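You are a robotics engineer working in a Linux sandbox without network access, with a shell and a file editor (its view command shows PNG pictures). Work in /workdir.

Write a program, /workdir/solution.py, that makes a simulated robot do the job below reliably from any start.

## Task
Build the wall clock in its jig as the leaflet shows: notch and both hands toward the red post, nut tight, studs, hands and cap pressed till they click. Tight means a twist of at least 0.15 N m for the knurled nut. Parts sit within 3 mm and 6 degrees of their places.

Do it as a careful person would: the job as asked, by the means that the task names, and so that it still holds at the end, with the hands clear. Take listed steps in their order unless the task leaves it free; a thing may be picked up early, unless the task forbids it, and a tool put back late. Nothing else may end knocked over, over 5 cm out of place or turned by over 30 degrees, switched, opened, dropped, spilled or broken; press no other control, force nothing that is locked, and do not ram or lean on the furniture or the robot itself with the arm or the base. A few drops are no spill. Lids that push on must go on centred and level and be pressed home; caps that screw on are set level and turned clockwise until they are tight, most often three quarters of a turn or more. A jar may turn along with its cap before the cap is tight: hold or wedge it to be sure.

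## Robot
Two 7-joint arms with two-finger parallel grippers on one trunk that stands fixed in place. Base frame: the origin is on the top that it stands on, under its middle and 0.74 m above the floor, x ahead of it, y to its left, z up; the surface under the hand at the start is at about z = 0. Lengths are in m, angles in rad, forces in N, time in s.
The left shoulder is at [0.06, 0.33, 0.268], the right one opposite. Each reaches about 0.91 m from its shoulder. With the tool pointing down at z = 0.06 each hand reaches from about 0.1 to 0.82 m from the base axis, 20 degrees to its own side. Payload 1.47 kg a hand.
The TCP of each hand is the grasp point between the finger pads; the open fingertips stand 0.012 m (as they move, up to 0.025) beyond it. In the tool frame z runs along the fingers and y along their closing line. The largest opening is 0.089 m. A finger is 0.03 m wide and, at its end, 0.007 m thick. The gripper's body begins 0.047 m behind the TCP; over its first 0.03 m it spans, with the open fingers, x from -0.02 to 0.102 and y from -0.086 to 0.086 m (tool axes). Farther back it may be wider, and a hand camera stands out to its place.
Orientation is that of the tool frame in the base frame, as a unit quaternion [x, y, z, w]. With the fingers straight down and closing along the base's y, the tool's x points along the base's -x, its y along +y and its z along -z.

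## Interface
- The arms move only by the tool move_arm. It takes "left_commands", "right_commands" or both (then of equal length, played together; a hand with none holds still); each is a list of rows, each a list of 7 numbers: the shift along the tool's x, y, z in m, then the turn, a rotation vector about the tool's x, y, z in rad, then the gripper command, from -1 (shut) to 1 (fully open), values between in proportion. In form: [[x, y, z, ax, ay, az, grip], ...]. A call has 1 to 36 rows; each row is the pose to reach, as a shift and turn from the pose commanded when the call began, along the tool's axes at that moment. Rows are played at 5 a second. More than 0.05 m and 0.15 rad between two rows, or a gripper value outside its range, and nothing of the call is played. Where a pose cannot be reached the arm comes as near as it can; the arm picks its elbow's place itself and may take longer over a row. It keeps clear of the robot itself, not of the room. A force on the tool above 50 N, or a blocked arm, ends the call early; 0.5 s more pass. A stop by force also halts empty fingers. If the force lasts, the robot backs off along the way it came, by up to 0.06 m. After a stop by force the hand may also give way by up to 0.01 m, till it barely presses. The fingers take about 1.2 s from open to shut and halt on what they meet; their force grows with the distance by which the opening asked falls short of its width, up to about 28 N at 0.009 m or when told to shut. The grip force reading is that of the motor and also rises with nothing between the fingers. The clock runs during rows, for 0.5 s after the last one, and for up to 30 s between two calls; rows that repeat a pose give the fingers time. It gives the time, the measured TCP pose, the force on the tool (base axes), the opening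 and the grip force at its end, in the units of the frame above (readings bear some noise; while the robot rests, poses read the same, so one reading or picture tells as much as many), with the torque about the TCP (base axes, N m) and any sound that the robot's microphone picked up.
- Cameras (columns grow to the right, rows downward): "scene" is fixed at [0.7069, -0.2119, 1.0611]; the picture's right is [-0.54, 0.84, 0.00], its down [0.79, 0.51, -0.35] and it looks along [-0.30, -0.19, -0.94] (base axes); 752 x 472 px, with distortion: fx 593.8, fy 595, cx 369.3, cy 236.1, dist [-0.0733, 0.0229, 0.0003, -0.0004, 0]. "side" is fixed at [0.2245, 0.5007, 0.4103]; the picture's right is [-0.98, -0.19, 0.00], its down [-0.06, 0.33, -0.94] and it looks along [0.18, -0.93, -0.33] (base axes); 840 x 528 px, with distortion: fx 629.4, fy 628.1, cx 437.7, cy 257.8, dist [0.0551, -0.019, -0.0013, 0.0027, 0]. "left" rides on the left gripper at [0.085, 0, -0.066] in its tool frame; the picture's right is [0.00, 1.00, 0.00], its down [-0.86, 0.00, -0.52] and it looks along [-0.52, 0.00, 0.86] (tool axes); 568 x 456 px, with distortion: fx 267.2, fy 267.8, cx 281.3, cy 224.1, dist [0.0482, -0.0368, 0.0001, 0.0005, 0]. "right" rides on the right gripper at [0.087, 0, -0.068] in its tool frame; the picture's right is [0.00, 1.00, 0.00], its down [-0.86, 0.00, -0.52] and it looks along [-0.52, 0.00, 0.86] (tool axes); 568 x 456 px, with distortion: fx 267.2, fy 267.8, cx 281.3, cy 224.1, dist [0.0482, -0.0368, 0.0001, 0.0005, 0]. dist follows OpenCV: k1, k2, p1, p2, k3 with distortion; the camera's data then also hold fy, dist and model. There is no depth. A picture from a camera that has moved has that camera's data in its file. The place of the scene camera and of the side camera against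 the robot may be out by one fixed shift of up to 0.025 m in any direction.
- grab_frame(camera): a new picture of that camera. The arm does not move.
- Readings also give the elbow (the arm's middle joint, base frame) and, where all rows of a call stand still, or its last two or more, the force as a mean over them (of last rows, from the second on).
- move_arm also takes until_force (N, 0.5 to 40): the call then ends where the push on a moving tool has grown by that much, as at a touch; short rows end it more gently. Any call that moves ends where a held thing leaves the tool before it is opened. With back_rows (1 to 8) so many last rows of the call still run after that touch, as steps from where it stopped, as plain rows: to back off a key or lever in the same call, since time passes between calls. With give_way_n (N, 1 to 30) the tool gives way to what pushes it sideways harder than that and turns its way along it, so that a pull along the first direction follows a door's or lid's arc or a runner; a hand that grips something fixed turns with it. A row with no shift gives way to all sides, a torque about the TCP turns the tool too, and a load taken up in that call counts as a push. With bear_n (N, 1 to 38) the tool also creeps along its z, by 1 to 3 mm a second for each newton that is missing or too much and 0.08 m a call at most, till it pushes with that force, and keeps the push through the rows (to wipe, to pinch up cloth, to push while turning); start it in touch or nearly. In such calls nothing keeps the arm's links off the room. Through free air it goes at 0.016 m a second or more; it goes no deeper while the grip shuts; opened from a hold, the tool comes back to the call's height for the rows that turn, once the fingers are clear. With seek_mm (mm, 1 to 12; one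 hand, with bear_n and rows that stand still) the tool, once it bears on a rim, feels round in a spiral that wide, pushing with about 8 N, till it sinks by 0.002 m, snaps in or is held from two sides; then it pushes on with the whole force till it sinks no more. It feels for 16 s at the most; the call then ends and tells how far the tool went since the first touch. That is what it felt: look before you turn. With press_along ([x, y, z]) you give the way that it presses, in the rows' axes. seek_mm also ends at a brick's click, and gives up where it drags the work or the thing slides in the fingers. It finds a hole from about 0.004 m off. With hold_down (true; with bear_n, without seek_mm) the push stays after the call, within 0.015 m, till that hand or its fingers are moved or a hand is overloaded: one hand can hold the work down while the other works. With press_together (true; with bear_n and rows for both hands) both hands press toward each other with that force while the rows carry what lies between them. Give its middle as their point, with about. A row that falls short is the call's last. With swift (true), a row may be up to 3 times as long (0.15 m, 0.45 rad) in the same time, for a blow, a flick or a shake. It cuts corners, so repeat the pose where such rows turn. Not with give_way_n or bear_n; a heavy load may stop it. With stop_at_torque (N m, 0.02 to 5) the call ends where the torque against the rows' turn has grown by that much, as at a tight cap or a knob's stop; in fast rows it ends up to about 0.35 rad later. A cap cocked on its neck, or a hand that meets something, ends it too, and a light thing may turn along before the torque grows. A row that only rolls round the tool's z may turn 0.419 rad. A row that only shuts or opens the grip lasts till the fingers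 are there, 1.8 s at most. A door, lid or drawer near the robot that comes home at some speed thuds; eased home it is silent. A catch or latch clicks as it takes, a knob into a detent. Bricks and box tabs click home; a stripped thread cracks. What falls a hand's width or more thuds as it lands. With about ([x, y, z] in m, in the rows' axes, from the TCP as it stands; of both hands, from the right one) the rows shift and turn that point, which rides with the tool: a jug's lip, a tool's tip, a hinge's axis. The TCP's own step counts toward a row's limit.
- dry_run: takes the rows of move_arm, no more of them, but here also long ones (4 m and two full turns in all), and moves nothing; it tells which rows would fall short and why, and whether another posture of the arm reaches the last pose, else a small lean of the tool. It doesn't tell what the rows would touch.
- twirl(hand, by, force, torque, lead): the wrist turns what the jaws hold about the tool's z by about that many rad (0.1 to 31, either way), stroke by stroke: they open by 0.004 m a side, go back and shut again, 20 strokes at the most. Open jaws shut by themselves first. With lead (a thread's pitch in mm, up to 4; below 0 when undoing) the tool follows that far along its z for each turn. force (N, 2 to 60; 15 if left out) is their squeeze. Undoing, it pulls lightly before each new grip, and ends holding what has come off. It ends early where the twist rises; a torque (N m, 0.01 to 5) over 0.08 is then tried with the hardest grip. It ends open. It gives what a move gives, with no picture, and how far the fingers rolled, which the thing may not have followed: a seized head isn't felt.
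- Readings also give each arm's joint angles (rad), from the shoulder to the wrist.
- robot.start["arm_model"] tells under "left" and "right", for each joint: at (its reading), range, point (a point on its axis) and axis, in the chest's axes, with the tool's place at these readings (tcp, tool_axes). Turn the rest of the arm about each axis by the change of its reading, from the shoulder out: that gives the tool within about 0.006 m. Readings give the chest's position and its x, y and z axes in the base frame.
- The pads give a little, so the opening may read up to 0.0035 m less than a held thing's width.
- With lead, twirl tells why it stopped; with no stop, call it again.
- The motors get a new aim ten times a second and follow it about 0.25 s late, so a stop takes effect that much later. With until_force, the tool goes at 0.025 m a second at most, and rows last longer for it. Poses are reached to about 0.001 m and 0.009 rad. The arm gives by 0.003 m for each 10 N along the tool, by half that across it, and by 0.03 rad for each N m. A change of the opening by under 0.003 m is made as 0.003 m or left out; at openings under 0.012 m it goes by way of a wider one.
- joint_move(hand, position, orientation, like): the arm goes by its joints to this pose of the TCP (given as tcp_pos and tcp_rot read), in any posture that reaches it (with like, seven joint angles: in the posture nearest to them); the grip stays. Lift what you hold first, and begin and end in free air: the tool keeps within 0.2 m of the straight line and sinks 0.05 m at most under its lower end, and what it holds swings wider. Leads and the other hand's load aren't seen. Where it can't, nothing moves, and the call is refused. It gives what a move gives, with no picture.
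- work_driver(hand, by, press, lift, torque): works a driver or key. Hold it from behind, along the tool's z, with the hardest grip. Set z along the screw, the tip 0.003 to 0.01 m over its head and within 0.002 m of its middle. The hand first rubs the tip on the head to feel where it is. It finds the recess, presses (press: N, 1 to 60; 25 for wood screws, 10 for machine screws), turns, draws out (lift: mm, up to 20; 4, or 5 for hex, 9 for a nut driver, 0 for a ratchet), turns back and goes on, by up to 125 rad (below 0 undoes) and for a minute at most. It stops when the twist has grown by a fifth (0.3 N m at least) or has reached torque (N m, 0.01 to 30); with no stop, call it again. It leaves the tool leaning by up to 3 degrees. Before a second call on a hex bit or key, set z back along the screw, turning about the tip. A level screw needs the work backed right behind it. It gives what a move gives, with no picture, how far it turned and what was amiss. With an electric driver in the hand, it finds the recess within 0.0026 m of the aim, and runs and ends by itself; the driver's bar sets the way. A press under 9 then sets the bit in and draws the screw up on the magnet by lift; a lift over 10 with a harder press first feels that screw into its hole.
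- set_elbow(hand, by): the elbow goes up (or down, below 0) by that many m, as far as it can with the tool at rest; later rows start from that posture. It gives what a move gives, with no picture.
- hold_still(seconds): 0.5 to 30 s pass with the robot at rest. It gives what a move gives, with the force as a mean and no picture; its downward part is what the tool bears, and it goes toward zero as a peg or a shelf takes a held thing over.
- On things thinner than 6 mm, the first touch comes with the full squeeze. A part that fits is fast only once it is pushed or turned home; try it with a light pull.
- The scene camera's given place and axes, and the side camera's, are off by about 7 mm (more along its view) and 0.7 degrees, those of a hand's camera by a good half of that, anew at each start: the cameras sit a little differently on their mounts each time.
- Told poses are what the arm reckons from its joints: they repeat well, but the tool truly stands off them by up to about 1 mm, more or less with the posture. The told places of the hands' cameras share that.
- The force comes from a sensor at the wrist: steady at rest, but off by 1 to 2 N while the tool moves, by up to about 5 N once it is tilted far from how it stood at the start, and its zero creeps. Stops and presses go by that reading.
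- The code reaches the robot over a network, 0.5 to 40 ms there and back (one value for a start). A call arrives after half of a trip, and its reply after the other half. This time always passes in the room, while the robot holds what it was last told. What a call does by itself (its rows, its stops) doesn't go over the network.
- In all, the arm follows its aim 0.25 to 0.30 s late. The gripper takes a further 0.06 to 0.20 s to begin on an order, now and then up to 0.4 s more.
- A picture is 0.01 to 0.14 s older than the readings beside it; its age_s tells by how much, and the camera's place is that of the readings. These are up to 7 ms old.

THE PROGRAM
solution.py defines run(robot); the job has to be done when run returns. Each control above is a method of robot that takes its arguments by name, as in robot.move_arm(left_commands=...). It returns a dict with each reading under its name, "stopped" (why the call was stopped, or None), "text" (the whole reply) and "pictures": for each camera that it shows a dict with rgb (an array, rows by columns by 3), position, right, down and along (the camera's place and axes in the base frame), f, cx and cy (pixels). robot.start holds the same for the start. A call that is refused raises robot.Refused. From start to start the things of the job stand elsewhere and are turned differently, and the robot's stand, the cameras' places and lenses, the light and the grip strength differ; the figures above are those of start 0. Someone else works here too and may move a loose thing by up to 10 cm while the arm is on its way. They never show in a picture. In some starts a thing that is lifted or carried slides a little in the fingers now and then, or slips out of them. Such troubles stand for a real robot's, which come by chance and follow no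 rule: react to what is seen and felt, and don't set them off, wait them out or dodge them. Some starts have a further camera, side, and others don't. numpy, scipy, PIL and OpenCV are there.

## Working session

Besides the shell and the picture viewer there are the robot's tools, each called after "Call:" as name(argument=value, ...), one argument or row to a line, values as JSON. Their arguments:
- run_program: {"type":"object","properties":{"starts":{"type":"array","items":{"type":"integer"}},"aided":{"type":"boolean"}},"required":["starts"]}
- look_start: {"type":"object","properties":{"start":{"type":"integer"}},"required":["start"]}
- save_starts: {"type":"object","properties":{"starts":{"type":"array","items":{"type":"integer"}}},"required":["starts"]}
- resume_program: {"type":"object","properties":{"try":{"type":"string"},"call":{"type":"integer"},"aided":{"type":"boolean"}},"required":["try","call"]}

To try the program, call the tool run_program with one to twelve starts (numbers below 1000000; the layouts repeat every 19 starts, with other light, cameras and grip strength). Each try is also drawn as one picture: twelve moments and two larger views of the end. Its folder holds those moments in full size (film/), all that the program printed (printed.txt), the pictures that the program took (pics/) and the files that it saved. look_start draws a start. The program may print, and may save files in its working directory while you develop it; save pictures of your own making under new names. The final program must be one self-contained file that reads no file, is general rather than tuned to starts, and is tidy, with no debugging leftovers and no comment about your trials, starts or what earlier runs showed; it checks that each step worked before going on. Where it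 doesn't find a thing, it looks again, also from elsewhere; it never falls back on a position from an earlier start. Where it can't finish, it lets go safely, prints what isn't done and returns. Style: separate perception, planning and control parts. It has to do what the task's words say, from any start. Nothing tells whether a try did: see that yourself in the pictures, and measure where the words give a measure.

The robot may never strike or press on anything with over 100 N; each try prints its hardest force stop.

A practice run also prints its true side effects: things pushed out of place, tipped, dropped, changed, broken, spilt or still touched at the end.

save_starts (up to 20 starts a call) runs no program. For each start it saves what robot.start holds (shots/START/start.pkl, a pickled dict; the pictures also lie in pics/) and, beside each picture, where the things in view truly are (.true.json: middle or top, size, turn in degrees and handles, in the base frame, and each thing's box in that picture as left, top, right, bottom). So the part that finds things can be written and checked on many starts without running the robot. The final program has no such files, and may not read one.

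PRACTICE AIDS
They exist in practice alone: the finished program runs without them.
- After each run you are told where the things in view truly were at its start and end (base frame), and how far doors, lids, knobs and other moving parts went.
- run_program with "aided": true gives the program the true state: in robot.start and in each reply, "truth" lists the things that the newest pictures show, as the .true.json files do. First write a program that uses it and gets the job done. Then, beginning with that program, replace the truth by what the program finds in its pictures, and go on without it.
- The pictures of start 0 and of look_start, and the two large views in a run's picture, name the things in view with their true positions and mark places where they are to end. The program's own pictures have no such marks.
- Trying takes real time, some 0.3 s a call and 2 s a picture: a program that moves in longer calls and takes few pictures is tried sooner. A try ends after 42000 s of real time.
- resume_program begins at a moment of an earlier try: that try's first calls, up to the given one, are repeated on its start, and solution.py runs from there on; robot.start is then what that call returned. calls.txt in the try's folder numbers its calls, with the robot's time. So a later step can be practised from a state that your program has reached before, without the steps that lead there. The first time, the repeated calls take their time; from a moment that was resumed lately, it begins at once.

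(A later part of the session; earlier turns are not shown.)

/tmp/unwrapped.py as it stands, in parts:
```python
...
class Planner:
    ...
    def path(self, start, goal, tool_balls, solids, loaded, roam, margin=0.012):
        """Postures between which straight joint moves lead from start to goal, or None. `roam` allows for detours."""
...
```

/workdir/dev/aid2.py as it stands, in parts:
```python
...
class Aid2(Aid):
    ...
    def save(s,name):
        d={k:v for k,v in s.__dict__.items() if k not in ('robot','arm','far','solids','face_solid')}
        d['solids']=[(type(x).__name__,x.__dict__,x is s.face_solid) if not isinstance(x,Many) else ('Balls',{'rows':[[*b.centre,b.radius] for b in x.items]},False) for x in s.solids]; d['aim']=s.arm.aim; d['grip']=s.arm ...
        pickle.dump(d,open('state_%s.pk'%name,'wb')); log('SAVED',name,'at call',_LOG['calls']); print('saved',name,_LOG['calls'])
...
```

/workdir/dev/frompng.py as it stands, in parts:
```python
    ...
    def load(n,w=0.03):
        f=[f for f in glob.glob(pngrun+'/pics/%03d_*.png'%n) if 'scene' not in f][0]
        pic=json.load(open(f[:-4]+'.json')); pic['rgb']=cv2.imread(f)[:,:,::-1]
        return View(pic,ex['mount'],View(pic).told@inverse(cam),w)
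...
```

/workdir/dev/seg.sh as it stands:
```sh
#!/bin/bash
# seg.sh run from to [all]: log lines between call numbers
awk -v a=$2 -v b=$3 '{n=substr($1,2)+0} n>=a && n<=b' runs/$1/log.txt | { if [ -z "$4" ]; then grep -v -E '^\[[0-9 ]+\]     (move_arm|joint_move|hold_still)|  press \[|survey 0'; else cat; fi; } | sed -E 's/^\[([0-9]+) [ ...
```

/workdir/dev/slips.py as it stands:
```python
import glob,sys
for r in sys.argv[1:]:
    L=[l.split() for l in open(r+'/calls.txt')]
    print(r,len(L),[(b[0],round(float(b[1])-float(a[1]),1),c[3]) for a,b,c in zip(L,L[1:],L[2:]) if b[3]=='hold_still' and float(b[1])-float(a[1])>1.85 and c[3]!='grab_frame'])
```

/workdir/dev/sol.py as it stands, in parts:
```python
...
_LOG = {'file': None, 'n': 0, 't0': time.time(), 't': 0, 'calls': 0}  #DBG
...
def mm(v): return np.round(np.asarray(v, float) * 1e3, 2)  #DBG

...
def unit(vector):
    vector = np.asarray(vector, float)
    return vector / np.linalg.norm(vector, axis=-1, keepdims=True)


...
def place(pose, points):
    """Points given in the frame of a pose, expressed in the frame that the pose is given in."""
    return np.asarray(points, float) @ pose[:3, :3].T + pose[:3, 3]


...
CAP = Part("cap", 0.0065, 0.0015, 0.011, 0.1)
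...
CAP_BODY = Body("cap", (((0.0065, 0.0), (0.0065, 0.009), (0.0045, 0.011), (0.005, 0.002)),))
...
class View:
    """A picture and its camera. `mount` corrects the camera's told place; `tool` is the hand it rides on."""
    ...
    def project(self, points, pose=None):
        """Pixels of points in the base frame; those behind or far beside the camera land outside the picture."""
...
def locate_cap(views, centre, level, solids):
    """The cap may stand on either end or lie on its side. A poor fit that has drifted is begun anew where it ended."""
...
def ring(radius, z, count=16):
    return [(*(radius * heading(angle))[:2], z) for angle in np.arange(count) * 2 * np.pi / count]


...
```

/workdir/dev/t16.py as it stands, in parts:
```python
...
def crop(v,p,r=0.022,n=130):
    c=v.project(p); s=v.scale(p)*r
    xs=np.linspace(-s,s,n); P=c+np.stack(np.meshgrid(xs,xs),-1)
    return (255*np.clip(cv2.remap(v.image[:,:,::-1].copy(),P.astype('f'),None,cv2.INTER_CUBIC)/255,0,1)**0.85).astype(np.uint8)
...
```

```bash
cd /workdir; W=170 bash dev/seg.sh 089_start336 712 762 all | cut -c1-170; ls runs/089_start336/07[0-6]*.pkl; cd dev; cat > t112.py <<'EOF'
from off import *
import os,sys
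from PIL import Image, ImageDraw
run='/workdir/runs/089_start336'
P=[p for p in sorted(glob.glob(run+'/0*.pkl')) if ('confirm' in p or 'approach' in p) and 711<int(os.path.basename(p)[:4])<900]
S=Image.new('RGB',(8*200,(len(P)+7)//8*200))
for i,f in enumerate(P):
    d=pickle.load(open(f,'rb')); im=Image.fromarray(np.asarray(d['pic']['rgb'],np.uint8))
    box=(221,105,341,225) if 'confirm' in f else (141,60,421,340)
    im=im.crop(box).resize((200,200),Image.BICUBIC); ImageDraw.Draw(im).text((4,4),os.path.basename(f)[:-4],fill=(255,255,0)); S.paste(im,(i%8*200,i//8*200))
S.save('../view/out.png')
EOF
python3 t112.py
```

```text
712 joint_move p [556.9 307.1 86.5] F [-0.5 -0.6 -0.7] w 19.9 
713 hold_still {'seconds': 0.5} p [556.9 307.1 86.5] F [-0.6 -0.7 -0.9] w 19.9 
715 joint_move p [568. 285.7 87. ] F [-0.3 -0.4 -0.7] w 19.9 
716 hold_still {'seconds': 0.5} p [567.9 285.8 87. ] F [-0.4 -0.5 -0.8] w 19.9 
718 joint_move p [582.4 306.5 91.1] F [-0.4 -0.5 -0.9] w 19.9 
719 hold_still {'seconds': 0.5} p [582.2 306.3 91.1] F [-0.4 -0.4 -1. ] w 19.9 
720 inspect cap 3 [-2.65 -1.77 -0.82] [0.531 0.847 0. ] 0.168
721 move_arm p [582.2 306.3 91. ] F [-0.3 -0.4 -1. ] w 19.9 
721 sighting ways 6
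722 joint_move p [564.7 280.5 97.2] F [-0.3 -0.7 -0.8] w 19.9 
724 hold_still {'seconds': 0.5} p [564.6 280.3 97.2] F [-0.4 -0.7 -0.8] w 19.9 
726 move_arm {'until_force': 6} p [585.3 312.9 53.1] F [-0.4 -0.7 -0.7] w 19.9 
727 hold_still {'seconds': 0.5} p [585.3 313. 53. ] F [-0.4 -0.7 -0.7] w 19.9 
728 relocate [0.1 0.21 0.24] [-0. 0. 0.289] 0.139
729 move_arm p [584.2 309.8 43.9] F [-0.3 -0.7 -0.8] w 19.9 
730 move_arm p [583.2 311.3 44. ] F [-0.5 -0.5 -0.7] w 19.9 
731 move_arm p [582.5 310.9 43.8] F [-0.4 -0.6 -0.7] w 19.9 
732 move_arm p [584.1 310.8 43.8] F [-0.4 -0.5 -1. ] w 19.9 
733 move_arm p [583.6 310.5 44.3] F [-0.3 -0.4 -1. ] w 19.9 
734 move_arm {'until_force': 2.5} p [580. 306.5 28.3] OFF [-0.86 -0.32 -3.67] 0.005 F [-0.6 -0.5 0. ] w 19.9 stopped in row 10 (left hand): touch
734 take: touched True short -1.33
735 move_arm p [581.2 306.8 29. ] F [-0.4 -0.6 -0.8] w 19.9 
736 move_arm p [581.1 306.9 29. ] F [-0.6 -0.4 -0.7] w 12.9 
737 hold_still {'seconds': 0.5} p [581.1 306.9 28.9] F [-0.4 -0.6 -0.8] w 12.9 
737 held [ 0.56 0.05 22.74] 12.9
738 move_arm p [581.9 308.8 36.4] F [-0.4 -0.6 -0.8] w 12.9 
738 pull -0.1
739 move_arm p [586.1 315.8 63. ] F [-0.4 -0.7 -1. ] w 12.9 
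740 move_arm p [586.5 314.9 88.2] F [-0.5 -0.6 -0.8] w 12.9 
741 joint_move p [528.1 294. 57.1] F [-0.6 -0.9 -0.8] w 12.9 
742 joint_move p [554. 257.7 88.2] F [-1. -1. -0.6] w 12.9 
743 joint_move p [554. 257.1 40.4] F [-1. -1. -0.4] w 12.9 
745 move_arm {'until_force': 5} p [572.1 289.3 31.9] F [-0.9 -1.3 -0.6] w 12.9 
746 move_arm {'until_force': 2.5} p [572.1 289.2 23.3] OFF [ 2.15 0.01 -0.99] 0.006 F [-0.9 -1.1 0.2] w 12.9 stopped in row 11 (left hand): touch
747 move_arm p [572. 289.3 23.4] F [-1.3 -1. 0.2] w 21.3 
748 move_arm p [553.6 257.6 39.7] F [-1.1 -1.1 -0.5] w 21.3 
749 joint_move p [553.1 257.3 79.7] F [-1.1 -1.2 -0.5] w 21.3 
750 joint_move p [530.9 282.8 66.4] F [-0.9 -1. -0.7] w 21.3 
751 joint_move p [605.9 294.9 139.6] F [-0.7 -0.3 -1.2] w 21.3 
752 joint_move p [605.5 294.9 98.9] F [-0.5 -0.8 -0.9] w 21.3 
753 hold_still {'seconds': 0.5} p [605.9 294.9 99.2] F [-0.4 -0.8 -0.8] w 21.3 
755 joint_move p [583.9 281.1 99.5] F [-0.2 -0.6 -0.8] w 21.3 
756 hold_still {'seconds': 0.5} p [583.9 281.2 99.3] F [-0.2 -0.9 -0.8] w 21.3 
758 joint_move p [581. 307.3 103.8] F [-0.4 -0.8 -0.9] w 21.3 
759 hold_still {'seconds': 0.5} p [581.2 306.7 103.6] F [-0.4 -1.1 -0.6] w 21.3 
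760 inspect cap 3 [ -6.36 11.37 -13.51] [ 0.474 0.880 -0. ] 0.395
761 hold_still {'seconds': 0.5} p [581.2 306.7 103.6] F [-0.4 -0.9 -0.7] w 21.3 
runs/089_start336/0708_sight_shaft.pkl
runs/089_start336/0711_sight_shaft.pkl
runs/089_start336/0714_confirm.pkl
runs/089_start336/0717_confirm.pkl
runs/089_start336/0720_confirm.pkl
runs/089_start336/0725_approach.pkl
runs/089_start336/0728_approach.pkl
runs/089_start336/0754_confirm.pkl
runs/089_start336/0757_confirm.pkl
runs/089_start336/0760_confirm.pkl
runs/089_start336/0762_survey.pkl
runs/089_start336/0765_survey.pkl
runs/089_start336/0768_survey.pkl
```

View /workdir/view/out.png

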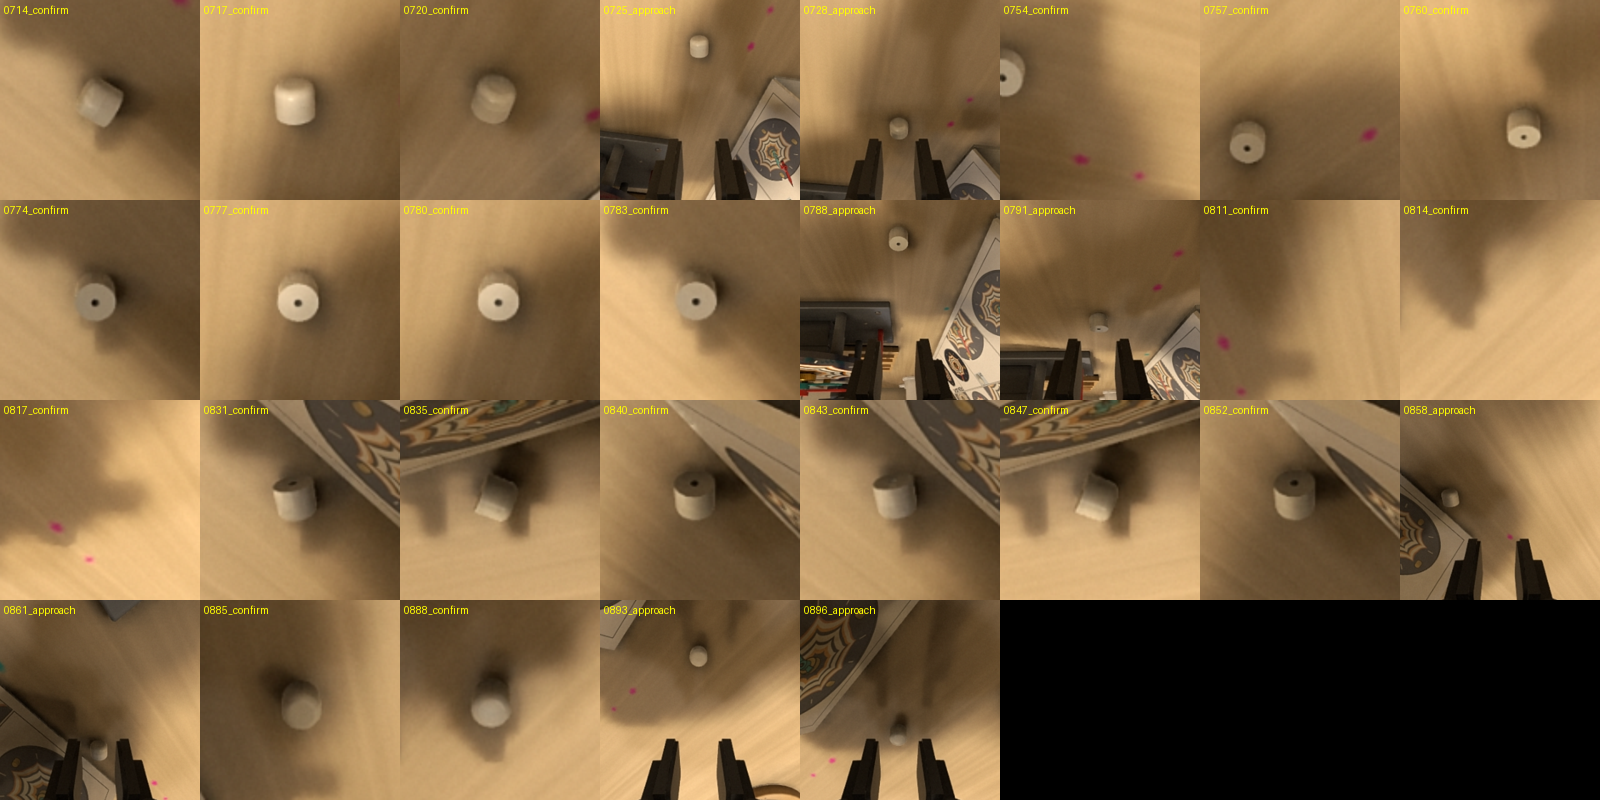

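```bash
cd /workdir/dev; cat > t113.py <<'EOF'
from off import *
import sol
from PIL import Image, ImageDraw
run='/workdir/runs/089_start336'
def mk(n):
    d=pickle.load(open(glob.glob(run+'/%04d_*.pkl'%n)[0],'rb')); return View(d['pic'],d['mount'],d['tool'],d['w'])
S=Image.new('RGB',(3*400,3*400))
for row,(ns,c) in enumerate((([714,717,720],(.5785,.3025,.0065)),([831,835,840],(.5755,.2254,.0065)),([843,847,852],(.5755,.2254,.0065)))):
    vs=[mk(n) for n in ns]
    p,mis=locate_cap(vs,np.array(c),0.0,[]); print(ns,mm(place(p,CAP_BODY.middle)),p[:3,2],mis,np.round(sol._LOG['signs'],2),[np.round(unit(v.eye-p[:3,3])@p[:3,2],2) for v in vs])
    for i,v in enumerate(vs):
        q=v.project(place(p,CAP_BODY.middle)).round().astype(int); im=Image.fromarray(v.image.astype(np.uint8)).crop((q[0]-25,q[1]-25,q[0]+25,q[1]+25)).resize((400,400),Image.BICUBIC); D=ImageDraw.Draw(im)
        for z,col in ((0,(255,0,0)),(CAP.height,(0,255,0))):
            for x in (v.project(place(p,ring(.0065,z,32)+[(0,0,z)]))-q+25.5)*8: D.ellipse((x[0]-1,x[1]-1,x[0]+1,x[1]+1),fill=col)
        S.paste(im,(i*400,row*400))
S.save('../view/out.png')
EOF
python3 t113.py
```

```text
[714, 717, 720] [580.67 306.13   6.77] [0.5322 0.8466 0.    ] 0.16866666666666666 [0.  0.2 0.2] [np.float64(0.28), np.float64(0.47), np.float64(0.68)]
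[831, 835, 840] [575.11 225.54   6.51] [-0.9894 -0.1454  0.    ] 0.17866666666666667 [ 0.   -0.32 -0.69] [np.float64(-0.4), np.float64(-0.13), np.float64(-0.66)]
[843, 847, 852] [575.12 225.83   6.58] [-0.9875 -0.1574  0.    ] 0.16533333333333333 [ 0.    0.06 -0.66] [np.float64(-0.4), np.float64(-0.13), np.float64(-0.66)]
```

View /workdir/view/out.png

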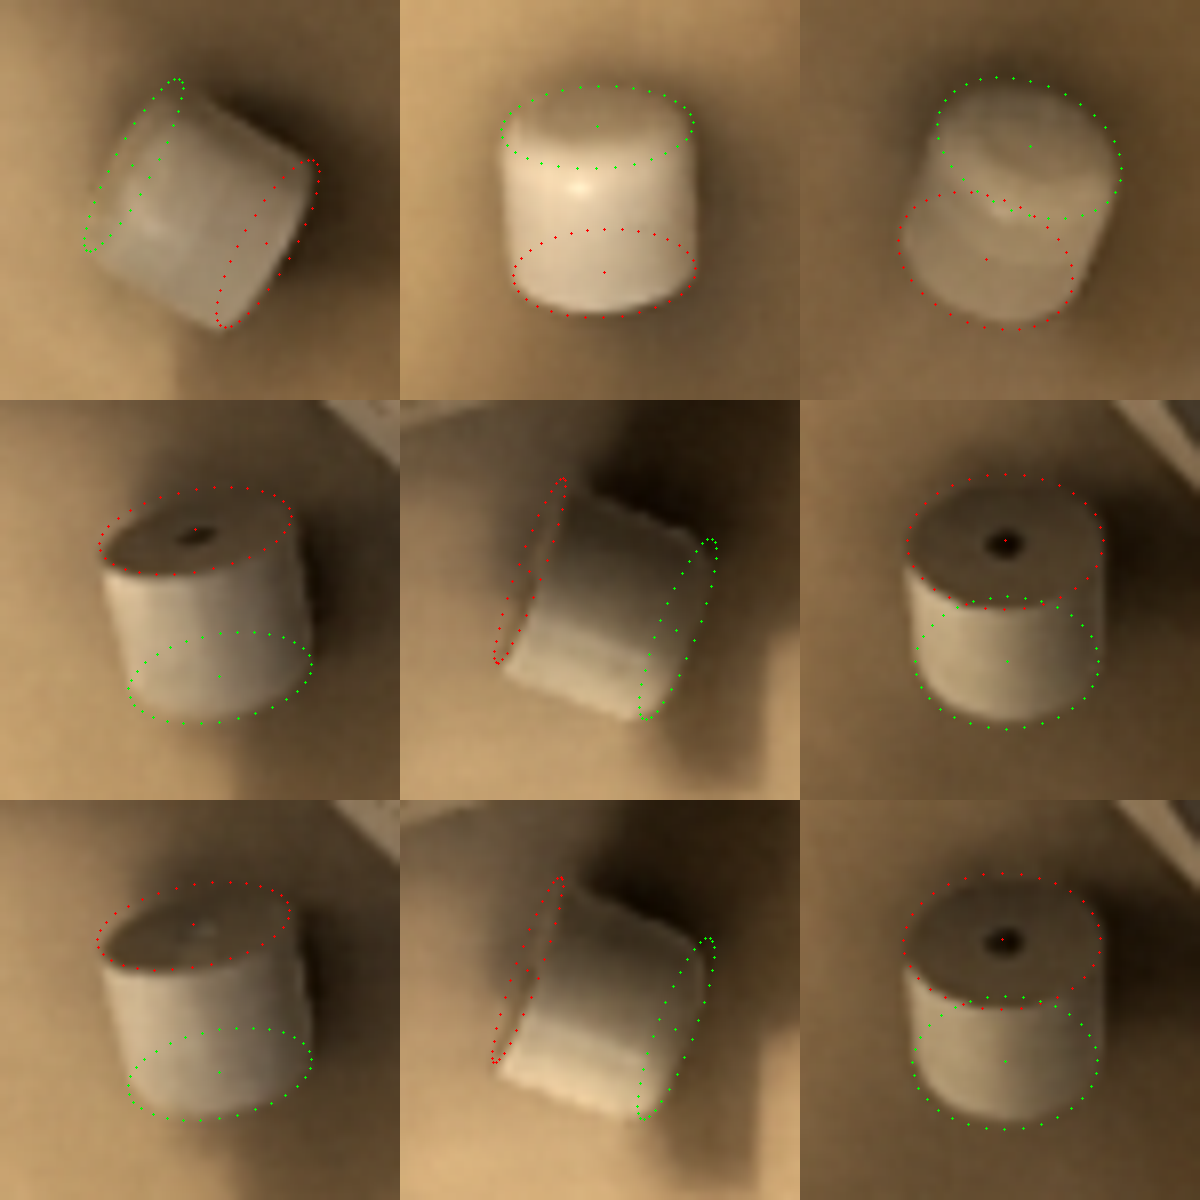

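Call:
run_program(
  starts=[347,348,349,350,351,352,353,354,355,356,357,358],
)

```text
start 347: the program ran to its end; ended at 1251 s after 786 calls; force stops 0; side effects: none; picture: runs/090_start347/film.png
truly, at the start (base frame, m): steel hanger middle [0.338, -0.178, 0.023], turned 42.0 degrees; rubber washer middle [0.461, -0.314, 0.024], turned 132.0 degrees; poured clock face middle [0.716, -0.539, 0.043], turned 171.0 degrees; brass washer middle [0.426, -0.275, 0.023], turned 132.0 degrees; knurled nut middle [0.589, -0.248, 0.005], turned 95.0 degrees; hour stud middle [0.581, -0.336, 0.006], turned 40.0 degrees; hour stud middle [0.423, -0.032, 0.006], turned -125.0 degrees; hour stud middle [0.292, -0.32, 0.006], turned 85.0 degrees; hour stud middle [0.216, -0.295, 0.006], turned 170.0 degrees; short hour hand middle [0.401, -0.333, 0.026], turned 42.0 degrees; long minute hand middle [0.32, -0.243, 0.026], turned 42.0 degrees; white cap middle [0.323, -0.446, 0.006], turned 115.0 degrees; leaflet middle [0.258, -0.564, 0.133], turned 135.0 degrees; clock movement middle [0.534, -0.428, 0.075], turned 135.0 degrees; parts board middle [0.39, -0.243, 0.011], turned 132.0 degrees
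truly, at the end (base frame, m): steel hanger middle [0.518, -0.443, 0.062], turned 134.0 degrees; rubber washer middle [0.534, -0.428, 0.064], turned 105.0 degrees; poured clock face middle [0.534, -0.428, 0.068], turned 135.0 degrees; brass washer middle [0.534, -0.429, 0.072], turned 104.0 degrees; knurled nut middle [0.534, -0.428, 0.078], turned 61.0 degrees; hour stud middle [0.478, -0.485, 0.074], turned 47.0 degrees; hour stud middle [0.591, -0.484, 0.074], turned 111.0 degrees; hour stud middle [0.591, -0.371, 0.074], turned 91.0 degrees; hour stud middle [0.478, -0.372, 0.074], turned 101.0 degrees; short hour hand middle [0.522, -0.44, 0.089], turned 135.0 degrees; long minute hand middle [0.515, -0.447, 0.096], turned 135.0 degrees; white cap middle [0.534, -0.428, 0.106], turned 130.0 degrees; clock movement middle [0.534, -0.428, 0.075], turned 135.0 degrees; parts board middle [0.39, -0.243, 0.011], turned 132.0 degrees; leaflet middle [0.258, -0.564, 0.133], turned 135.0 degrees; drying stand middle [0.716, -0.539, 0.02], turned 171.0 degrees

start 348: the program ran to its end; ended at 1480 s after 949 calls; force stops 0; side effects: none; picture: runs/090_start348/film.png
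truly, at the start (base frame, m): steel hanger middle [0.263, 0.256, 0.023], turned 135.0 degrees; rubber washer middle [0.392, 0.386, 0.024], turned -135.0 degrees; poured clock face middle [0.692, 0.645, 0.043], turned -164.0 degrees; brass washer middle [0.355, 0.349, 0.023], turned -135.0 degrees; knurled nut middle [0.38, 0.611, 0.005], turned -144.0 degrees; hour stud middle [0.5, 0.283, 0.006], turned 110.0 degrees; hour stud middle [0.156, 0.504, 0.006], turned 134.0 degrees; hour stud middle [0.24, 0.451, 0.006], turned -35.0 degrees; hour stud middle [0.352, 0.043, 0.006], turned 66.0 degrees; short hour hand middle [0.414, 0.327, 0.026], turned 135.0 degrees; long minute hand middle [0.33, 0.242, 0.026], turned 135.0 degrees; white cap middle [0.173, 0.462, 0.006], turned 51.0 degrees; leaflet middle [0.728, 0.239, 0.133], turned -131.0 degrees; parts board middle [0.325, 0.311, 0.011], turned -135.0 degrees
truly, at the end (base frame, m): steel hanger middle [0.513, 0.448, 0.062], turned -136.0 degrees; rubber washer middle [0.499, 0.463, 0.064], turned -135.0 degrees; poured clock face middle [0.498, 0.464, 0.068], turned -135.0 degrees; brass washer middle [0.498, 0.463, 0.072], turned -136.0 degrees; knurled nut middle [0.498, 0.463, 0.078], turned 179.0 degrees; hour stud middle [0.442, 0.521, 0.074], turned -95.0 degrees; hour stud middle [0.441, 0.408, 0.074], turned -90.0 degrees; hour stud middle [0.555, 0.52, 0.074], turned -92.0 degrees; hour stud middle [0.554, 0.407, 0.074], turned -84.0 degrees; short hour hand middle [0.51, 0.451, 0.089], turned -136.0 degrees; long minute hand middle [0.517, 0.444, 0.096], turned -135.0 degrees; white cap middle [0.498, 0.463, 0.106], turned -116.0 degrees; clock movement middle [0.498, 0.463, 0.075], turned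 -135.0 degrees; parts board middle [0.325, 0.311, 0.011], turned -135.0 degrees; drying stand middle [0.692, 0.645, 0.02], turned -164.0 degrees; leaflet middle [0.728, 0.239, 0.133], turned -131.0 degrees

start 349: the program ran to its end; ended at 1383 s after 904 calls; force stops 0; side effects: none; picture: runs/090_start349/film.png
truly, at the start (base frame, m): steel hanger middle [0.205, 0.104, 0.023], turned 135.0 degrees; rubber washer middle [0.335, 0.232, 0.024], turned -135.0 degrees; poured clock face middle [0.505, 0.538, 0.043], turned -166.0 degrees; brass washer middle [0.298, 0.196, 0.023], turned -135.0 degrees; knurled nut middle [0.26, -0.014, 0.005], turned -105.0 degrees; hour stud middle [0.131, 0.217, 0.006], turned 160.0 degrees; hour stud middle [0.372, 0.307, 0.016], turned -104.0 degrees; hour stud middle [0.072, 0.043, 0.006], turned -67.0 degrees; hour stud middle [0.069, 0.088, 0.006], turned -66.0 degrees; short hour hand middle [0.357, 0.173, 0.026], turned 135.0 degrees; long minute hand middle [0.271, 0.089, 0.026], turned 135.0 degrees; white cap middle [0.28, 0.349, 0.006], turned -16.0 degrees; drying stand middle [0.505, 0.537, 0.02], turned -166.0 degrees; clock movement middle [0.428, 0.322, 0.075], turned -135.0 degrees; parts board middle [0.268, 0.158, 0.011], turned -135.0 degrees; leaflet middle [0.613, 0.092, 0.133], turned -141.0 degrees
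truly, at the end (base frame, m): steel hanger middle [0.442, 0.307, 0.062], turned -136.0 degrees; rubber washer middle [0.428, 0.322, 0.064], turned -107.0 degrees; poured clock face middle [0.428, 0.322, 0.068], turned -135.0 degrees; brass washer middle [0.428, 0.322, 0.072], turned -107.0 degrees; knurled nut middle [0.427, 0.322, 0.078], turned -82.0 degrees; hour stud middle [0.484, 0.265, 0.074], turned 55.0 degrees; hour stud middle [0.485, 0.378, 0.074], turned 82.0 degrees; hour stud middle [0.371, 0.266, 0.074], turned 151.0 degrees; hour stud middle [0.372, 0.379, 0.074], turned 51.0 degrees; short hour hand middle [0.439, 0.31, 0.089], turned -134.0 degrees; long minute hand middle [0.446, 0.303, 0.096], turned -135.0 degrees; white cap middle [0.427, 0.322, 0.106], turned 89.0 degrees; clock movement middle [0.427, 0.322, 0.075], turned -135.0 degrees; parts board middle [0.268, 0.158, 0.011], turned -135.0 degrees; drying stand middle [0.505, 0.537, 0.02], turned -166.0 degrees; leaflet middle [0.613, 0.092, 0.133], turned -141.0 degrees

start 350: the program ran to its end; ended at 1284 s after 796 calls; force stops 0; side effects: none; picture: runs/090_start350/film.png
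truly, at the start (base frame, m): steel hanger middle [0.247, -0.15, 0.023], turned 44.0 degrees; rubber washer middle [0.374, -0.282, 0.024], turned 134.0 degrees; poured clock face middle [0.705, -0.591, 0.043], turned 164.0 degrees; brass washer middle [0.338, -0.245, 0.023], turned 134.0 degrees; knurled nut middle [0.386, -0.487, 0.005], turned -50.0 degrees; hour stud middle [0.33, -0.008, 0.006], turned -160.0 degrees; hour stud middle [0.55, -0.127, 0.006], turned 176.0 degrees; hour stud middle [0.464, -0.273, 0.006], turned -153.0 degrees; hour stud middle [0.315, -0.444, 0.006], turned 32.0 degrees; short hour hand middle [0.315, -0.302, 0.026], turned 44.0 degrees; long minute hand middle [0.232, -0.216, 0.026], turned 44.0 degrees; white cap middle [0.292, -0.198, 0.02], turned -23.0 degrees; leaflet middle [0.232, -0.573, 0.133], turned 132.0 degrees; clock movement middle [0.499, -0.392, 0.075], turned 135.0 degrees; parts board middle [0.301, -0.213, 0.011], turned 134.0 degrees
truly, at the end (base frame, m): steel hanger middle [0.483, -0.407, 0.062], turned 134.0 degrees; rubber washer middle [0.498, -0.392, 0.064], turned 104.0 degrees; poured clock face middle [0.498, -0.393, 0.068], turned 135.0 degrees; brass washer middle [0.498, -0.392, 0.072], turned 104.0 degrees; knurled nut middle [0.498, -0.392, 0.078], turned -49.0 degrees; hour stud middle [0.555, -0.45, 0.074], turned 90.0 degrees; hour stud middle [0.441, -0.449, 0.074], turned 92.0 degrees; hour stud middle [0.442, -0.336, 0.074], turned 29.0 degrees; hour stud middle [0.555, -0.337, 0.074], turned -160.0 degrees; short hour hand middle [0.486, -0.404, 0.089], turned 135.0 degrees; long minute hand middle [0.479, -0.411, 0.096], turned 135.0 degrees; white cap middle [0.498, -0.392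, 0.106], turned -52.0 degrees; clock movement middle [0.498, -0.392, 0.075], turned 135.0 degrees; leaflet middle [0.232, -0.573, 0.133], turned 132.0 degrees; drying stand middle [0.705, -0.591, 0.02], turned 164.0 degrees; parts board middle [0.301, -0.21, 0.011], turned 134.0 degrees

start 351: the program ran to its end; ended at 1420 s after 904 calls; force stops 0; side effects: none; picture: runs/090_start351/film.png
truly, at the start (base frame, m): steel hanger middle [0.252, 0.154, 0.023], turned 135.0 degrees; rubber washer middle [0.382, 0.283, 0.024], turned -135.0 degrees; poured clock face middle [0.648, 0.531, 0.043], turned -147.0 degrees; brass washer middle [0.345, 0.246, 0.023], turned -135.0 degrees; knurled nut middle [0.4, 0.068, 0.005], turned -65.0 degrees; hour stud middle [0.199, 0.371, 0.006], turned -149.0 degrees; hour stud middle [0.39, 0.459, 0.006], turned -170.0 degrees; hour stud middle [0.173, 0.094, 0.006], turned -155.0 degrees; hour stud middle [0.591, 0.254, 0.006], turned 99.0 degrees; short hour hand middle [0.403, 0.224, 0.026], turned 135.0 degrees; long minute hand middle [0.318, 0.139, 0.026], turned 135.0 degrees; white cap middle [0.468, 0.109, 0.006], turned -77.0 degrees; clock movement middle [0.498, 0.393, 0.075], turned -135.0 degrees; leaflet middle [0.64, 0.091, 0.133], turned -135.0 degrees; parts board middle [0.315, 0.209, 0.011], turned -135.0 degrees
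truly, at the end (base frame, m): steel hanger middle [0.513, 0.377, 0.062], turned -136.0 degrees; rubber washer middle [0.498, 0.392, 0.064], turned -111.0 degrees; poured clock face middle [0.497, 0.393, 0.069], turned -135.0 degrees; brass washer middle [0.498, 0.392, 0.072], turned -106.0 degrees; knurled nut middle [0.498, 0.393, 0.078], turned -28.0 degrees; hour stud middle [0.441, 0.45, 0.074], turned 80.0 degrees; hour stud middle [0.554, 0.337, 0.074], turned -89.0 degrees; hour stud middle [0.441, 0.337, 0.074], turned -106.0 degrees; hour stud middle [0.554, 0.45, 0.074], turned -89.0 degrees; short hour hand middle [0.509, 0.381, 0.089], turned -135.0 degrees; long minute hand middle [0.516, 0.374, 0.096], turned -135.0 degrees; white cap middle [0.498, 0.393, 0.106], turned -34.0 degrees; clock movement middle [0.498, 0.393, 0.075], turned -135.0 degrees; drying stand middle [0.648, 0.531, 0.02], turned -147.0 degrees; parts board middle [0.315, 0.209, 0.011], turned -135.0 degrees; leaflet middle [0.64, 0.091, 0.133], turned -135.0 degrees

start 352: the program ran to its end; ended at 1358 s after 857 calls; force stops 0; side effects: none; picture: runs/090_start352/film.png
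truly, at the start (base frame, m): steel hanger middle [0.297, -0.101, 0.023], turned 19.0 degrees; rubber washer middle [0.357, -0.274, 0.024], turned 109.0 degrees; poured clock face middle [0.697, -0.592, 0.043], turned 160.0 degrees; brass washer middle [0.34, -0.225, 0.023], turned 109.0 degrees; knurled nut middle [0.575, -0.333, 0.005], turned -109.0 degrees; hour stud middle [0.52, -0.472, 0.016], turned 61.0 degrees; hour stud middle [0.536, -0.408, 0.016], turned 153.0 degrees; hour stud middle [0.231, -0.309, 0.006], turned -144.0 degrees; hour stud middle [0.521, -0.257, 0.006], turned -173.0 degrees; short hour hand middle [0.295, -0.268, 0.026], turned 19.0 degrees; long minute hand middle [0.255, -0.154, 0.026], turned 19.0 degrees; white cap middle [0.568, -0.472, 0.006], turned 41.0 degrees; leaflet middle [0.277, -0.676, 0.133], turned 148.0 degrees; clock movement middle [0.463, -0.428, 0.075], turned 135.0 degrees; parts board middle [0.32, -0.181, 0.011], turned 109.0 degrees
truly, at the end (base frame, m): steel hanger middle [0.447, -0.443, 0.062], turned 134.0 degrees; rubber washer middle [0.463, -0.428, 0.064], turned 74.0 degrees; poured clock face middle [0.463, -0.428, 0.068], turned 135.0 degrees; brass washer middle [0.463, -0.428, 0.072], turned 74.0 degrees; knurled nut middle [0.462, -0.428, 0.078], turned -143.0 degrees; hour stud middle [0.406, -0.371, 0.074], turned 93.0 degrees; hour stud middle [0.406, -0.484, 0.074], turned 72.0 degrees; hour stud middle [0.519, -0.372, 0.074], turned 107.0 degrees; hour stud middle [0.519, -0.485, 0.074], turned 78.0 degrees; short hour hand middle [0.451, -0.439, 0.089], turned 135.0 degrees; long minute hand middle [0.443, -0.446, 0.096], turned 134.0 degrees; white cap middle [0.462, -0.428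, 0.106], turned 33.0 degrees; clock movement middle [0.462, -0.428, 0.075], turned 135.0 degrees; leaflet middle [0.277, -0.676, 0.133], turned 148.0 degrees; parts board middle [0.32, -0.181, 0.011], turned 109.0 degrees; drying stand middle [0.697, -0.592, 0.02], turned 160.0 degrees

start 353: the program ran to its end; ended at 23 s after 13 calls; force stops 1, the hardest at 67 N; side effects: none; picture: runs/090_start353/film.png
truly, at the start (base frame, m): steel hanger middle [0.139, 0.2, 0.023], turned 131.0 degrees; rubber washer middle [0.278, 0.319, 0.024], turned -139.0 degrees; poured clock face middle [0.587, 0.592, 0.043], turned -113.0 degrees; brass washer middle [0.239, 0.285, 0.023], turned -139.0 degrees; knurled nut middle [0.566, 0.334, 0.005], turned -67.0 degrees; hour stud middle [0.036, 0.135, 0.006], turned -98.0 degrees; hour stud middle [0.32, 0.063, 0.006], turned 173.0 degrees; hour stud middle [0.482, 0.204, 0.006], turned -30.0 degrees; hour stud middle [0.384, 0.212, 0.006], turned 172.0 degrees; short hour hand middle [0.295, 0.259, 0.026], turned 131.0 degrees; long minute hand middle [0.204, 0.18, 0.026], turned 131.0 degrees; white cap middle [0.288, 0.479, 0.006], turned 161.0 degrees; clock movement middle [0.428, 0.393, 0.075], turned -135.0 degrees; leaflet middle [0.574, 0.118, 0.133], turned -136.0 degrees; drying stand middle [0.587, 0.592, 0.02], turned -113.0 degrees; parts board middle [0.206, 0.25, 0.011], turned -139.0 degrees
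truly, at the end (base frame, m): steel hanger middle [0.139, 0.2, 0.023], turned 131.0 degrees; rubber washer middle [0.278, 0.319, 0.024], turned -139.0 degrees; poured clock face middle [0.587, 0.592, 0.043], turned -113.0 degrees; brass washer middle [0.239, 0.285, 0.023], turned -139.0 degrees; knurled nut middle [0.566, 0.334, 0.005], turned -67.0 degrees; hour stud middle [0.036, 0.135, 0.006], turned -98.0 degrees; hour stud middle [0.32, 0.063, 0.006], turned 173.0 degrees; hour stud middle [0.482, 0.204, 0.006], turned -30.0 degrees; hour stud middle [0.384, 0.212, 0.006], turned 172.0 degrees; short hour hand middle [0.295, 0.259, 0.026], turned 131.0 degrees; long minute hand middle [0.204, 0.18, 0.026], turned 131.0 degrees; white cap middle [0.288, 0.479, 0.006], turned 161.0 degrees; clock movement middle [0.428, 0.393, 0.075], turned -135.0 degrees; drying stand middle [0.587, 0.592, 0.02], turned -113.0 degrees; parts board middle [0.206, 0.25, 0.011], turned -139.0 degrees
Not done: finding the jig and the parts: the jig could not be measured
Not done: making room
Not done: measuring the shaft
Not done: the hanger
Not done: the rubber washer
Not done: the clock face
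Not done: the brass washer
Not done: putting the nut on
Not done: tightening the nut
Not done: hour stud 1
Not done: hour stud 2
Not done: hour stud 3
Not done: hour stud 4
Not done: the hour hand
Not done: the minute hand
Not done: the cap

start 354: the program ran to its end; ended at 1402 s after 867 calls; force stops 0; side effects: none; picture: runs/090_start354/film.png
truly, at the start (base frame, m): steel hanger middle [0.26, -0.146, 0.023], turned 45.0 degrees; rubber washer middle [0.389, -0.276, 0.024], turned 135.0 degrees; poured clock face middle [0.674, -0.614, 0.043], turned 169.0 degrees; brass washer middle [0.352, -0.239, 0.023], turned 135.0 degrees; knurled nut middle [0.297, -0.383, 0.005], turned -118.0 degrees; hour stud middle [0.185, -0.069, 0.006], turned 63.0 degrees; hour stud middle [0.176, -0.108, 0.006], turned 161.0 degrees; hour stud middle [0.261, -0.361, 0.006], turned -6.0 degrees; hour stud middle [0.451, -0.279, 0.006], turned -154.0 degrees; short hour hand middle [0.33, -0.297, 0.026], turned 45.0 degrees; long minute hand middle [0.245, -0.212, 0.026], turned 45.0 degrees; white cap middle [0.292, -0.111, 0.02], turned -104.0 degrees; leaflet middle [0.325, -0.64, 0.133], turned 132.0 degrees; clock movement middle [0.499, -0.392, 0.075], turned 135.0 degrees; parts board middle [0.315, -0.209, 0.011], turned 135.0 degrees; drying stand middle [0.674, -0.614, 0.02], turned 169.0 degrees
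truly, at the end (base frame, m): steel hanger middle [0.484, -0.406, 0.062], turned 135.0 degrees; rubber washer middle [0.499, -0.391, 0.064], turned 105.0 degrees; poured clock face middle [0.5, -0.391, 0.068], turned 135.0 degrees; brass washer middle [0.499, -0.392, 0.072], turned 102.0 degrees; knurled nut middle [0.499, -0.392, 0.078], turned 119.0 degrees; hour stud middle [0.556, -0.335, 0.074], turned 80.0 degrees; hour stud middle [0.443, -0.335, 0.074], turned 104.0 degrees; hour stud middle [0.556, -0.448, 0.074], turned 80.0 degrees; hour stud middle [0.443, -0.448, 0.074], turned 11.0 degrees; short hour hand middle [0.487, -0.403, 0.089], turned 135.0 degrees; long minute hand middle [0.48, -0.41, 0.096], turned 135.0 degrees; white cap middle [0.499, -0.392, 0.106], turned -149.0 degrees; clock movement middle [0.499, -0.392, 0.075], turned 135.0 degrees; leaflet middle [0.325, -0.64, 0.133], turned 132.0 degrees; parts board middle [0.315, -0.209, 0.011], turned 135.0 degrees; drying stand middle [0.674, -0.614, 0.02], turned 169.0 degrees

start 355: the program ran to its end; ended at 1539 s after 1022 calls; force stops 0; side effects: none; picture: runs/090_start355/film.png
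truly, at the start (base frame, m): steel hanger middle [0.147, 0.015, 0.023], turned 129.0 degrees; rubber washer middle [0.289, 0.13, 0.024], turned -141.0 degrees; poured clock face middle [0.47, 0.443, 0.043], turned -129.0 degrees; brass washer middle [0.249, 0.097, 0.023], turned -141.0 degrees; knurled nut middle [0.4, 0.213, 0.015], turned 147.0 degrees; hour stud middle [0.297, 0.402, 0.006], turned 173.0 degrees; hour stud middle [0.261, 0.304, 0.006], turned 56.0 degrees; hour stud middle [0.375, 0.125, 0.008], turned -119.0 degrees; hour stud middle [0.106, -0.12, 0.006], turned -22.0 degrees; short hour hand middle [0.305, 0.069, 0.026], turned 129.0 degrees; long minute hand middle [0.211, -0.006, 0.026], turned 129.0 degrees; white cap middle [0.414, 0.256, 0.016], turned -124.0 degrees; leaflet middle [0.549, 0.028, 0.133], turned -132.0 degrees; drying stand middle [0.47, 0.443, 0.02], turned -129.0 degrees; clock movement middle [0.357, 0.251, 0.075], turned -135.0 degrees; white tip cap middle [0.664, 0.59, 0.025], turned -135.0 degrees
truly, at the end (base frame, m): steel hanger middle [0.371, 0.236, 0.062], turned -135.0 degrees; rubber washer middle [0.357, 0.251, 0.064], turned -105.0 degrees; poured clock face middle [0.356, 0.251, 0.068], turned -135.0 degrees; brass washer middle [0.356, 0.251, 0.072], turned -106.0 degrees; knurled nut middle [0.356, 0.251, 0.078], turned 158.0 degrees; hour stud middle [0.412, 0.308, 0.074], turned -68.0 degrees; hour stud middle [0.299, 0.307, 0.074], turned 159.0 degrees; hour stud middle [0.3, 0.194, 0.074], turned 47.0 degrees; hour stud middle [0.413, 0.194, 0.074], turned -101.0 degrees; short hour hand middle [0.368, 0.239, 0.089], turned -135.0 degrees; long minute hand middle [0.375, 0.232, 0.096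], turned -135.0 degrees; white cap middle [0.356, 0.251, 0.106], turned -131.0 degrees; clock movement middle [0.356, 0.251, 0.075], turned -135.0 degrees; parts board middle [0.215, 0.063, 0.011], turned -141.0 degrees; drying stand middle [0.47, 0.443, 0.02], turned -129.0 degrees; leaflet middle [0.549, 0.028, 0.133], turned -132.0 degrees

start 356: the program ran to its end; ended at 1366 s after 847 calls; force stops 0; side effects: none; picture: runs/090_start356/film.png
truly, at the start (base frame, m): steel hanger middle [0.252, 0.154, 0.023], turned 135.0 degrees; rubber washer middle [0.382, 0.283, 0.024], turned -135.0 degrees; poured clock face middle [0.7, 0.596, 0.043], turned -137.0 degrees; brass washer middle [0.345, 0.246, 0.023], turned -135.0 degrees; knurled nut middle [0.458, 0.003, 0.005], turned 177.0 degrees; hour stud middle [0.188, 0.319, 0.006], turned -94.0 degrees; hour stud middle [0.199, 0.276, 0.006], turned -21.0 degrees; hour stud middle [0.465, 0.358, 0.016], turned 161.0 degrees; hour stud middle [0.502, 0.166, 0.006], turned 156.0 degrees; short hour hand middle [0.403, 0.224, 0.026], turned 135.0 degrees; long minute hand middle [0.318, 0.139, 0.026], turned 135.0 degrees; white cap middle [0.53, 0.236, 0.006], turned 6.0 degrees; clock movement middle [0.498, 0.393, 0.075], turned -135.0 degrees; parts board middle [0.315, 0.209, 0.011], turned -135.0 degrees; leaflet middle [0.708, 0.133, 0.133], turned -135.0 degrees; drying stand middle [0.7, 0.595, 0.02], turned -137.0 degrees
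truly, at the end (base frame, m): steel hanger middle [0.513, 0.379, 0.062], turned -136.0 degrees; rubber washer middle [0.498, 0.394, 0.064], turned -139.0 degrees; poured clock face middle [0.498, 0.394, 0.068], turned -135.0 degrees; brass washer middle [0.499, 0.394, 0.072], turned -107.0 degrees; knurled nut middle [0.498, 0.393, 0.078], turned -157.0 degrees; hour stud middle [0.442, 0.337, 0.074], turned 79.0 degrees; hour stud middle [0.442, 0.451, 0.074], turned 82.0 degrees; hour stud middle [0.555, 0.45, 0.074], turned -111.0 degrees; hour stud middle [0.555, 0.337, 0.074], turned -100.0 degrees; short hour hand middle [0.51, 0.382, 0.089], turned -135.0 degrees; long minute hand middle [0.517, 0.375, 0.096], turned -135.0 degrees; white cap middle [0.498, 0.393, 0.106], turned 20.0 degrees; clock movement middle [0.498, 0.393, 0.075], turned -135.0 degrees; drying stand middle [0.7, 0.595, 0.02], turned -137.0 degrees; parts board middle [0.315, 0.209, 0.011], turned -135.0 degrees; leaflet middle [0.708, 0.133, 0.133], turned -135.0 degrees

start 357: the program ran to its end; ended at 1540 s after 972 calls; force stops 0; side effects: none; picture: runs/090_start357/film.png
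truly, at the start (base frame, m): steel hanger middle [0.237, -0.195, 0.023], turned 38.0 degrees; rubber washer middle [0.349, -0.339, 0.024], turned 128.0 degrees; poured clock face middle [0.673, -0.604, 0.043], turned 100.0 degrees; brass washer middle [0.317, -0.298, 0.023], turned 128.0 degrees; knurled nut middle [0.182, -0.339, 0.005], turned -138.0 degrees; hour stud middle [0.432, -0.343, 0.006], turned 112.0 degrees; hour stud middle [0.473, -0.53, 0.006], turned -35.0 degrees; hour stud middle [0.466, -0.08, 0.006], turned 55.0 degrees; hour stud middle [0.527, -0.224, 0.006], turned -79.0 degrees; short hour hand middle [0.288, -0.354, 0.026], turned 38.0 degrees; long minute hand middle [0.214, -0.259, 0.026], turned 38.0 degrees; white cap middle [0.289, -0.276, 0.02], turned 179.0 degrees; clock movement middle [0.463, -0.428, 0.075], turned 135.0 degrees; leaflet middle [0.374, -0.705, 0.133], turned 128.0 degrees; parts board middle [0.284, -0.264, 0.011], turned 128.0 degrees; drying stand middle [0.673, -0.604, 0.02], turned 100.0 degrees
truly, at the end (base frame, m): steel hanger middle [0.449, -0.442, 0.062], turned 134.0 degrees; rubber washer middle [0.464, -0.427, 0.064], turned 105.0 degrees; poured clock face middle [0.463, -0.427, 0.069], turned 135.0 degrees; brass washer middle [0.464, -0.427, 0.072], turned 105.0 degrees; knurled nut middle [0.463, -0.427, 0.078], turned -141.0 degrees; hour stud middle [0.407, -0.371, 0.074], turned 91.0 degrees; hour stud middle [0.52, -0.371, 0.074], turned 157.0 degrees; hour stud middle [0.407, -0.484, 0.074], turned 74.0 degrees; hour stud middle [0.52, -0.484, 0.074], turned -88.0 degrees; short hour hand middle [0.452, -0.439, 0.089], turned 135.0 degrees; long minute hand middle [0.444, -0.446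, 0.096], turned 135.0 degrees; white cap middle [0.463, -0.427, 0.106], turned 119.0 degrees; clock movement middle [0.463, -0.427, 0.075], turned 135.0 degrees; parts board middle [0.284, -0.264, 0.011], turned 128.0 degrees; leaflet middle [0.367, -0.707, 0.133], turned 130.0 degrees; drying stand middle [0.673, -0.604, 0.02], turned 100.0 degrees

start 358: the program ran to its end; ended at 1443 s after 875 calls; force stops 0; side effects: none; picture: runs/090_start358/film.png
truly, at the start (base frame, m): steel hanger middle [0.228, 0.187, 0.023], turned 139.0 degrees; rubber washer middle [0.348, 0.325, 0.024], turned -131.0 degrees; poured clock face middle [0.593, 0.708, 0.043], turned -114.0 degrees; brass washer middle [0.314, 0.286, 0.023], turned -131.0 degrees; knurled nut middle [0.384, 0.518, 0.005], turned -153.0 degrees; hour stud middle [0.395, 0.363, 0.006], turned 67.0 degrees; hour stud middle [0.405, 0.436, 0.006], turned 112.0 degrees; hour stud middle [0.237, 0.432, 0.006], turned -22.0 degrees; hour stud middle [0.429, 0.135, 0.006], turned 62.0 degrees; short hour hand middle [0.373, 0.268, 0.026], turned 139.0 degrees; long minute hand middle [0.295, 0.177, 0.026], turned 139.0 degrees; white cap middle [0.17, 0.365, 0.006], turned -127.0 degrees; parts board middle [0.286, 0.246, 0.011], turned -131.0 degrees
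truly, at the end (base frame, m): steel hanger middle [0.514, 0.448, 0.062], turned -135.0 degrees; rubber washer middle [0.499, 0.463, 0.064], turned -105.0 degrees; poured clock face middle [0.499, 0.464, 0.068], turned -135.0 degrees; brass washer middle [0.499, 0.463, 0.072], turned -106.0 degrees; knurled nut middle [0.499, 0.463, 0.078], turned -147.0 degrees; hour stud middle [0.442, 0.407, 0.074], turned -78.0 degrees; hour stud middle [0.556, 0.407, 0.074], turned 56.0 degrees; hour stud middle [0.443, 0.521, 0.074], turned -91.0 degrees; hour stud middle [0.556, 0.52, 0.074], turned -90.0 degrees; short hour hand middle [0.51, 0.451, 0.089], turned -135.0 degrees; long minute hand middle [0.518, 0.444, 0.096], turned -135.0 degrees; white cap middle [0.499, 0.463, 0.106], turned -105.0 degrees; clock movement middle [0.499, 0.463, 0.075], turned -135.0 degrees; drying stand middle [0.593, 0.708, 0.02], turned -114.0 degrees; parts board middle [0.286, 0.246, 0.011], turned -131.0 degrees; leaflet middle [0.759, 0.27, 0.133], turned -143.0 degrees
```

```bash
cd /workdir; cat runs/090_start353/calls.txt; ls runs/090_start353/pics runs/090_start353/film; python3 dev/slips.py runs/090_*
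```

```text
1 3.3 s joint_move
2 4.5 s joint_move
3 6.2 s move_arm
4 7.8 s move_arm
5 9.5 s move_arm
6 11.2 s move_arm
7 12.9 s move_arm
8 14.5 s move_arm
9 16.1 s move_arm
10 17.8 s move_arm
11 19.7 s move_arm
12 21.5 s move_arm
13 23.3 s move_arm
runs/090_start353/film:
00_0s.png
01_0s.png
02_6s.png
03_6s.png
04_6s.png
05_13s.png
06_13s.png
07_20s.png
08_20s.png
09_20s.png
10_23s.png
11_23s.png

runs/090_start353/pics:
000_left.json
000_left.png
000_right.json
000_right.png
000_scene.json
000_scene.png
000_side.json
000_side.png
runs/090_start347 785 []
runs/090_start348 945 [('707', 2.0, 'move_arm')]
runs/090_start349 899 []
runs/090_start350 792 []
runs/090_start351 904 [('141', 2.0, 'move_arm')]
runs/090_start352 857 []
runs/090_start353 13 []
runs/090_start354 861 [('108', 2.0, 'move_arm'), ('112', 2.0, 'move_arm'), ('707', 2.0, 'move_arm')]
runs/090_start355 1022 []
runs/090_start356 847 []
runs/090_start357 966 [('101', 2.0, 'move_arm'), ('241', 2.0, 'move_arm')]
runs/090_start358 873 [('304', 2.1, 'move_arm')]
```

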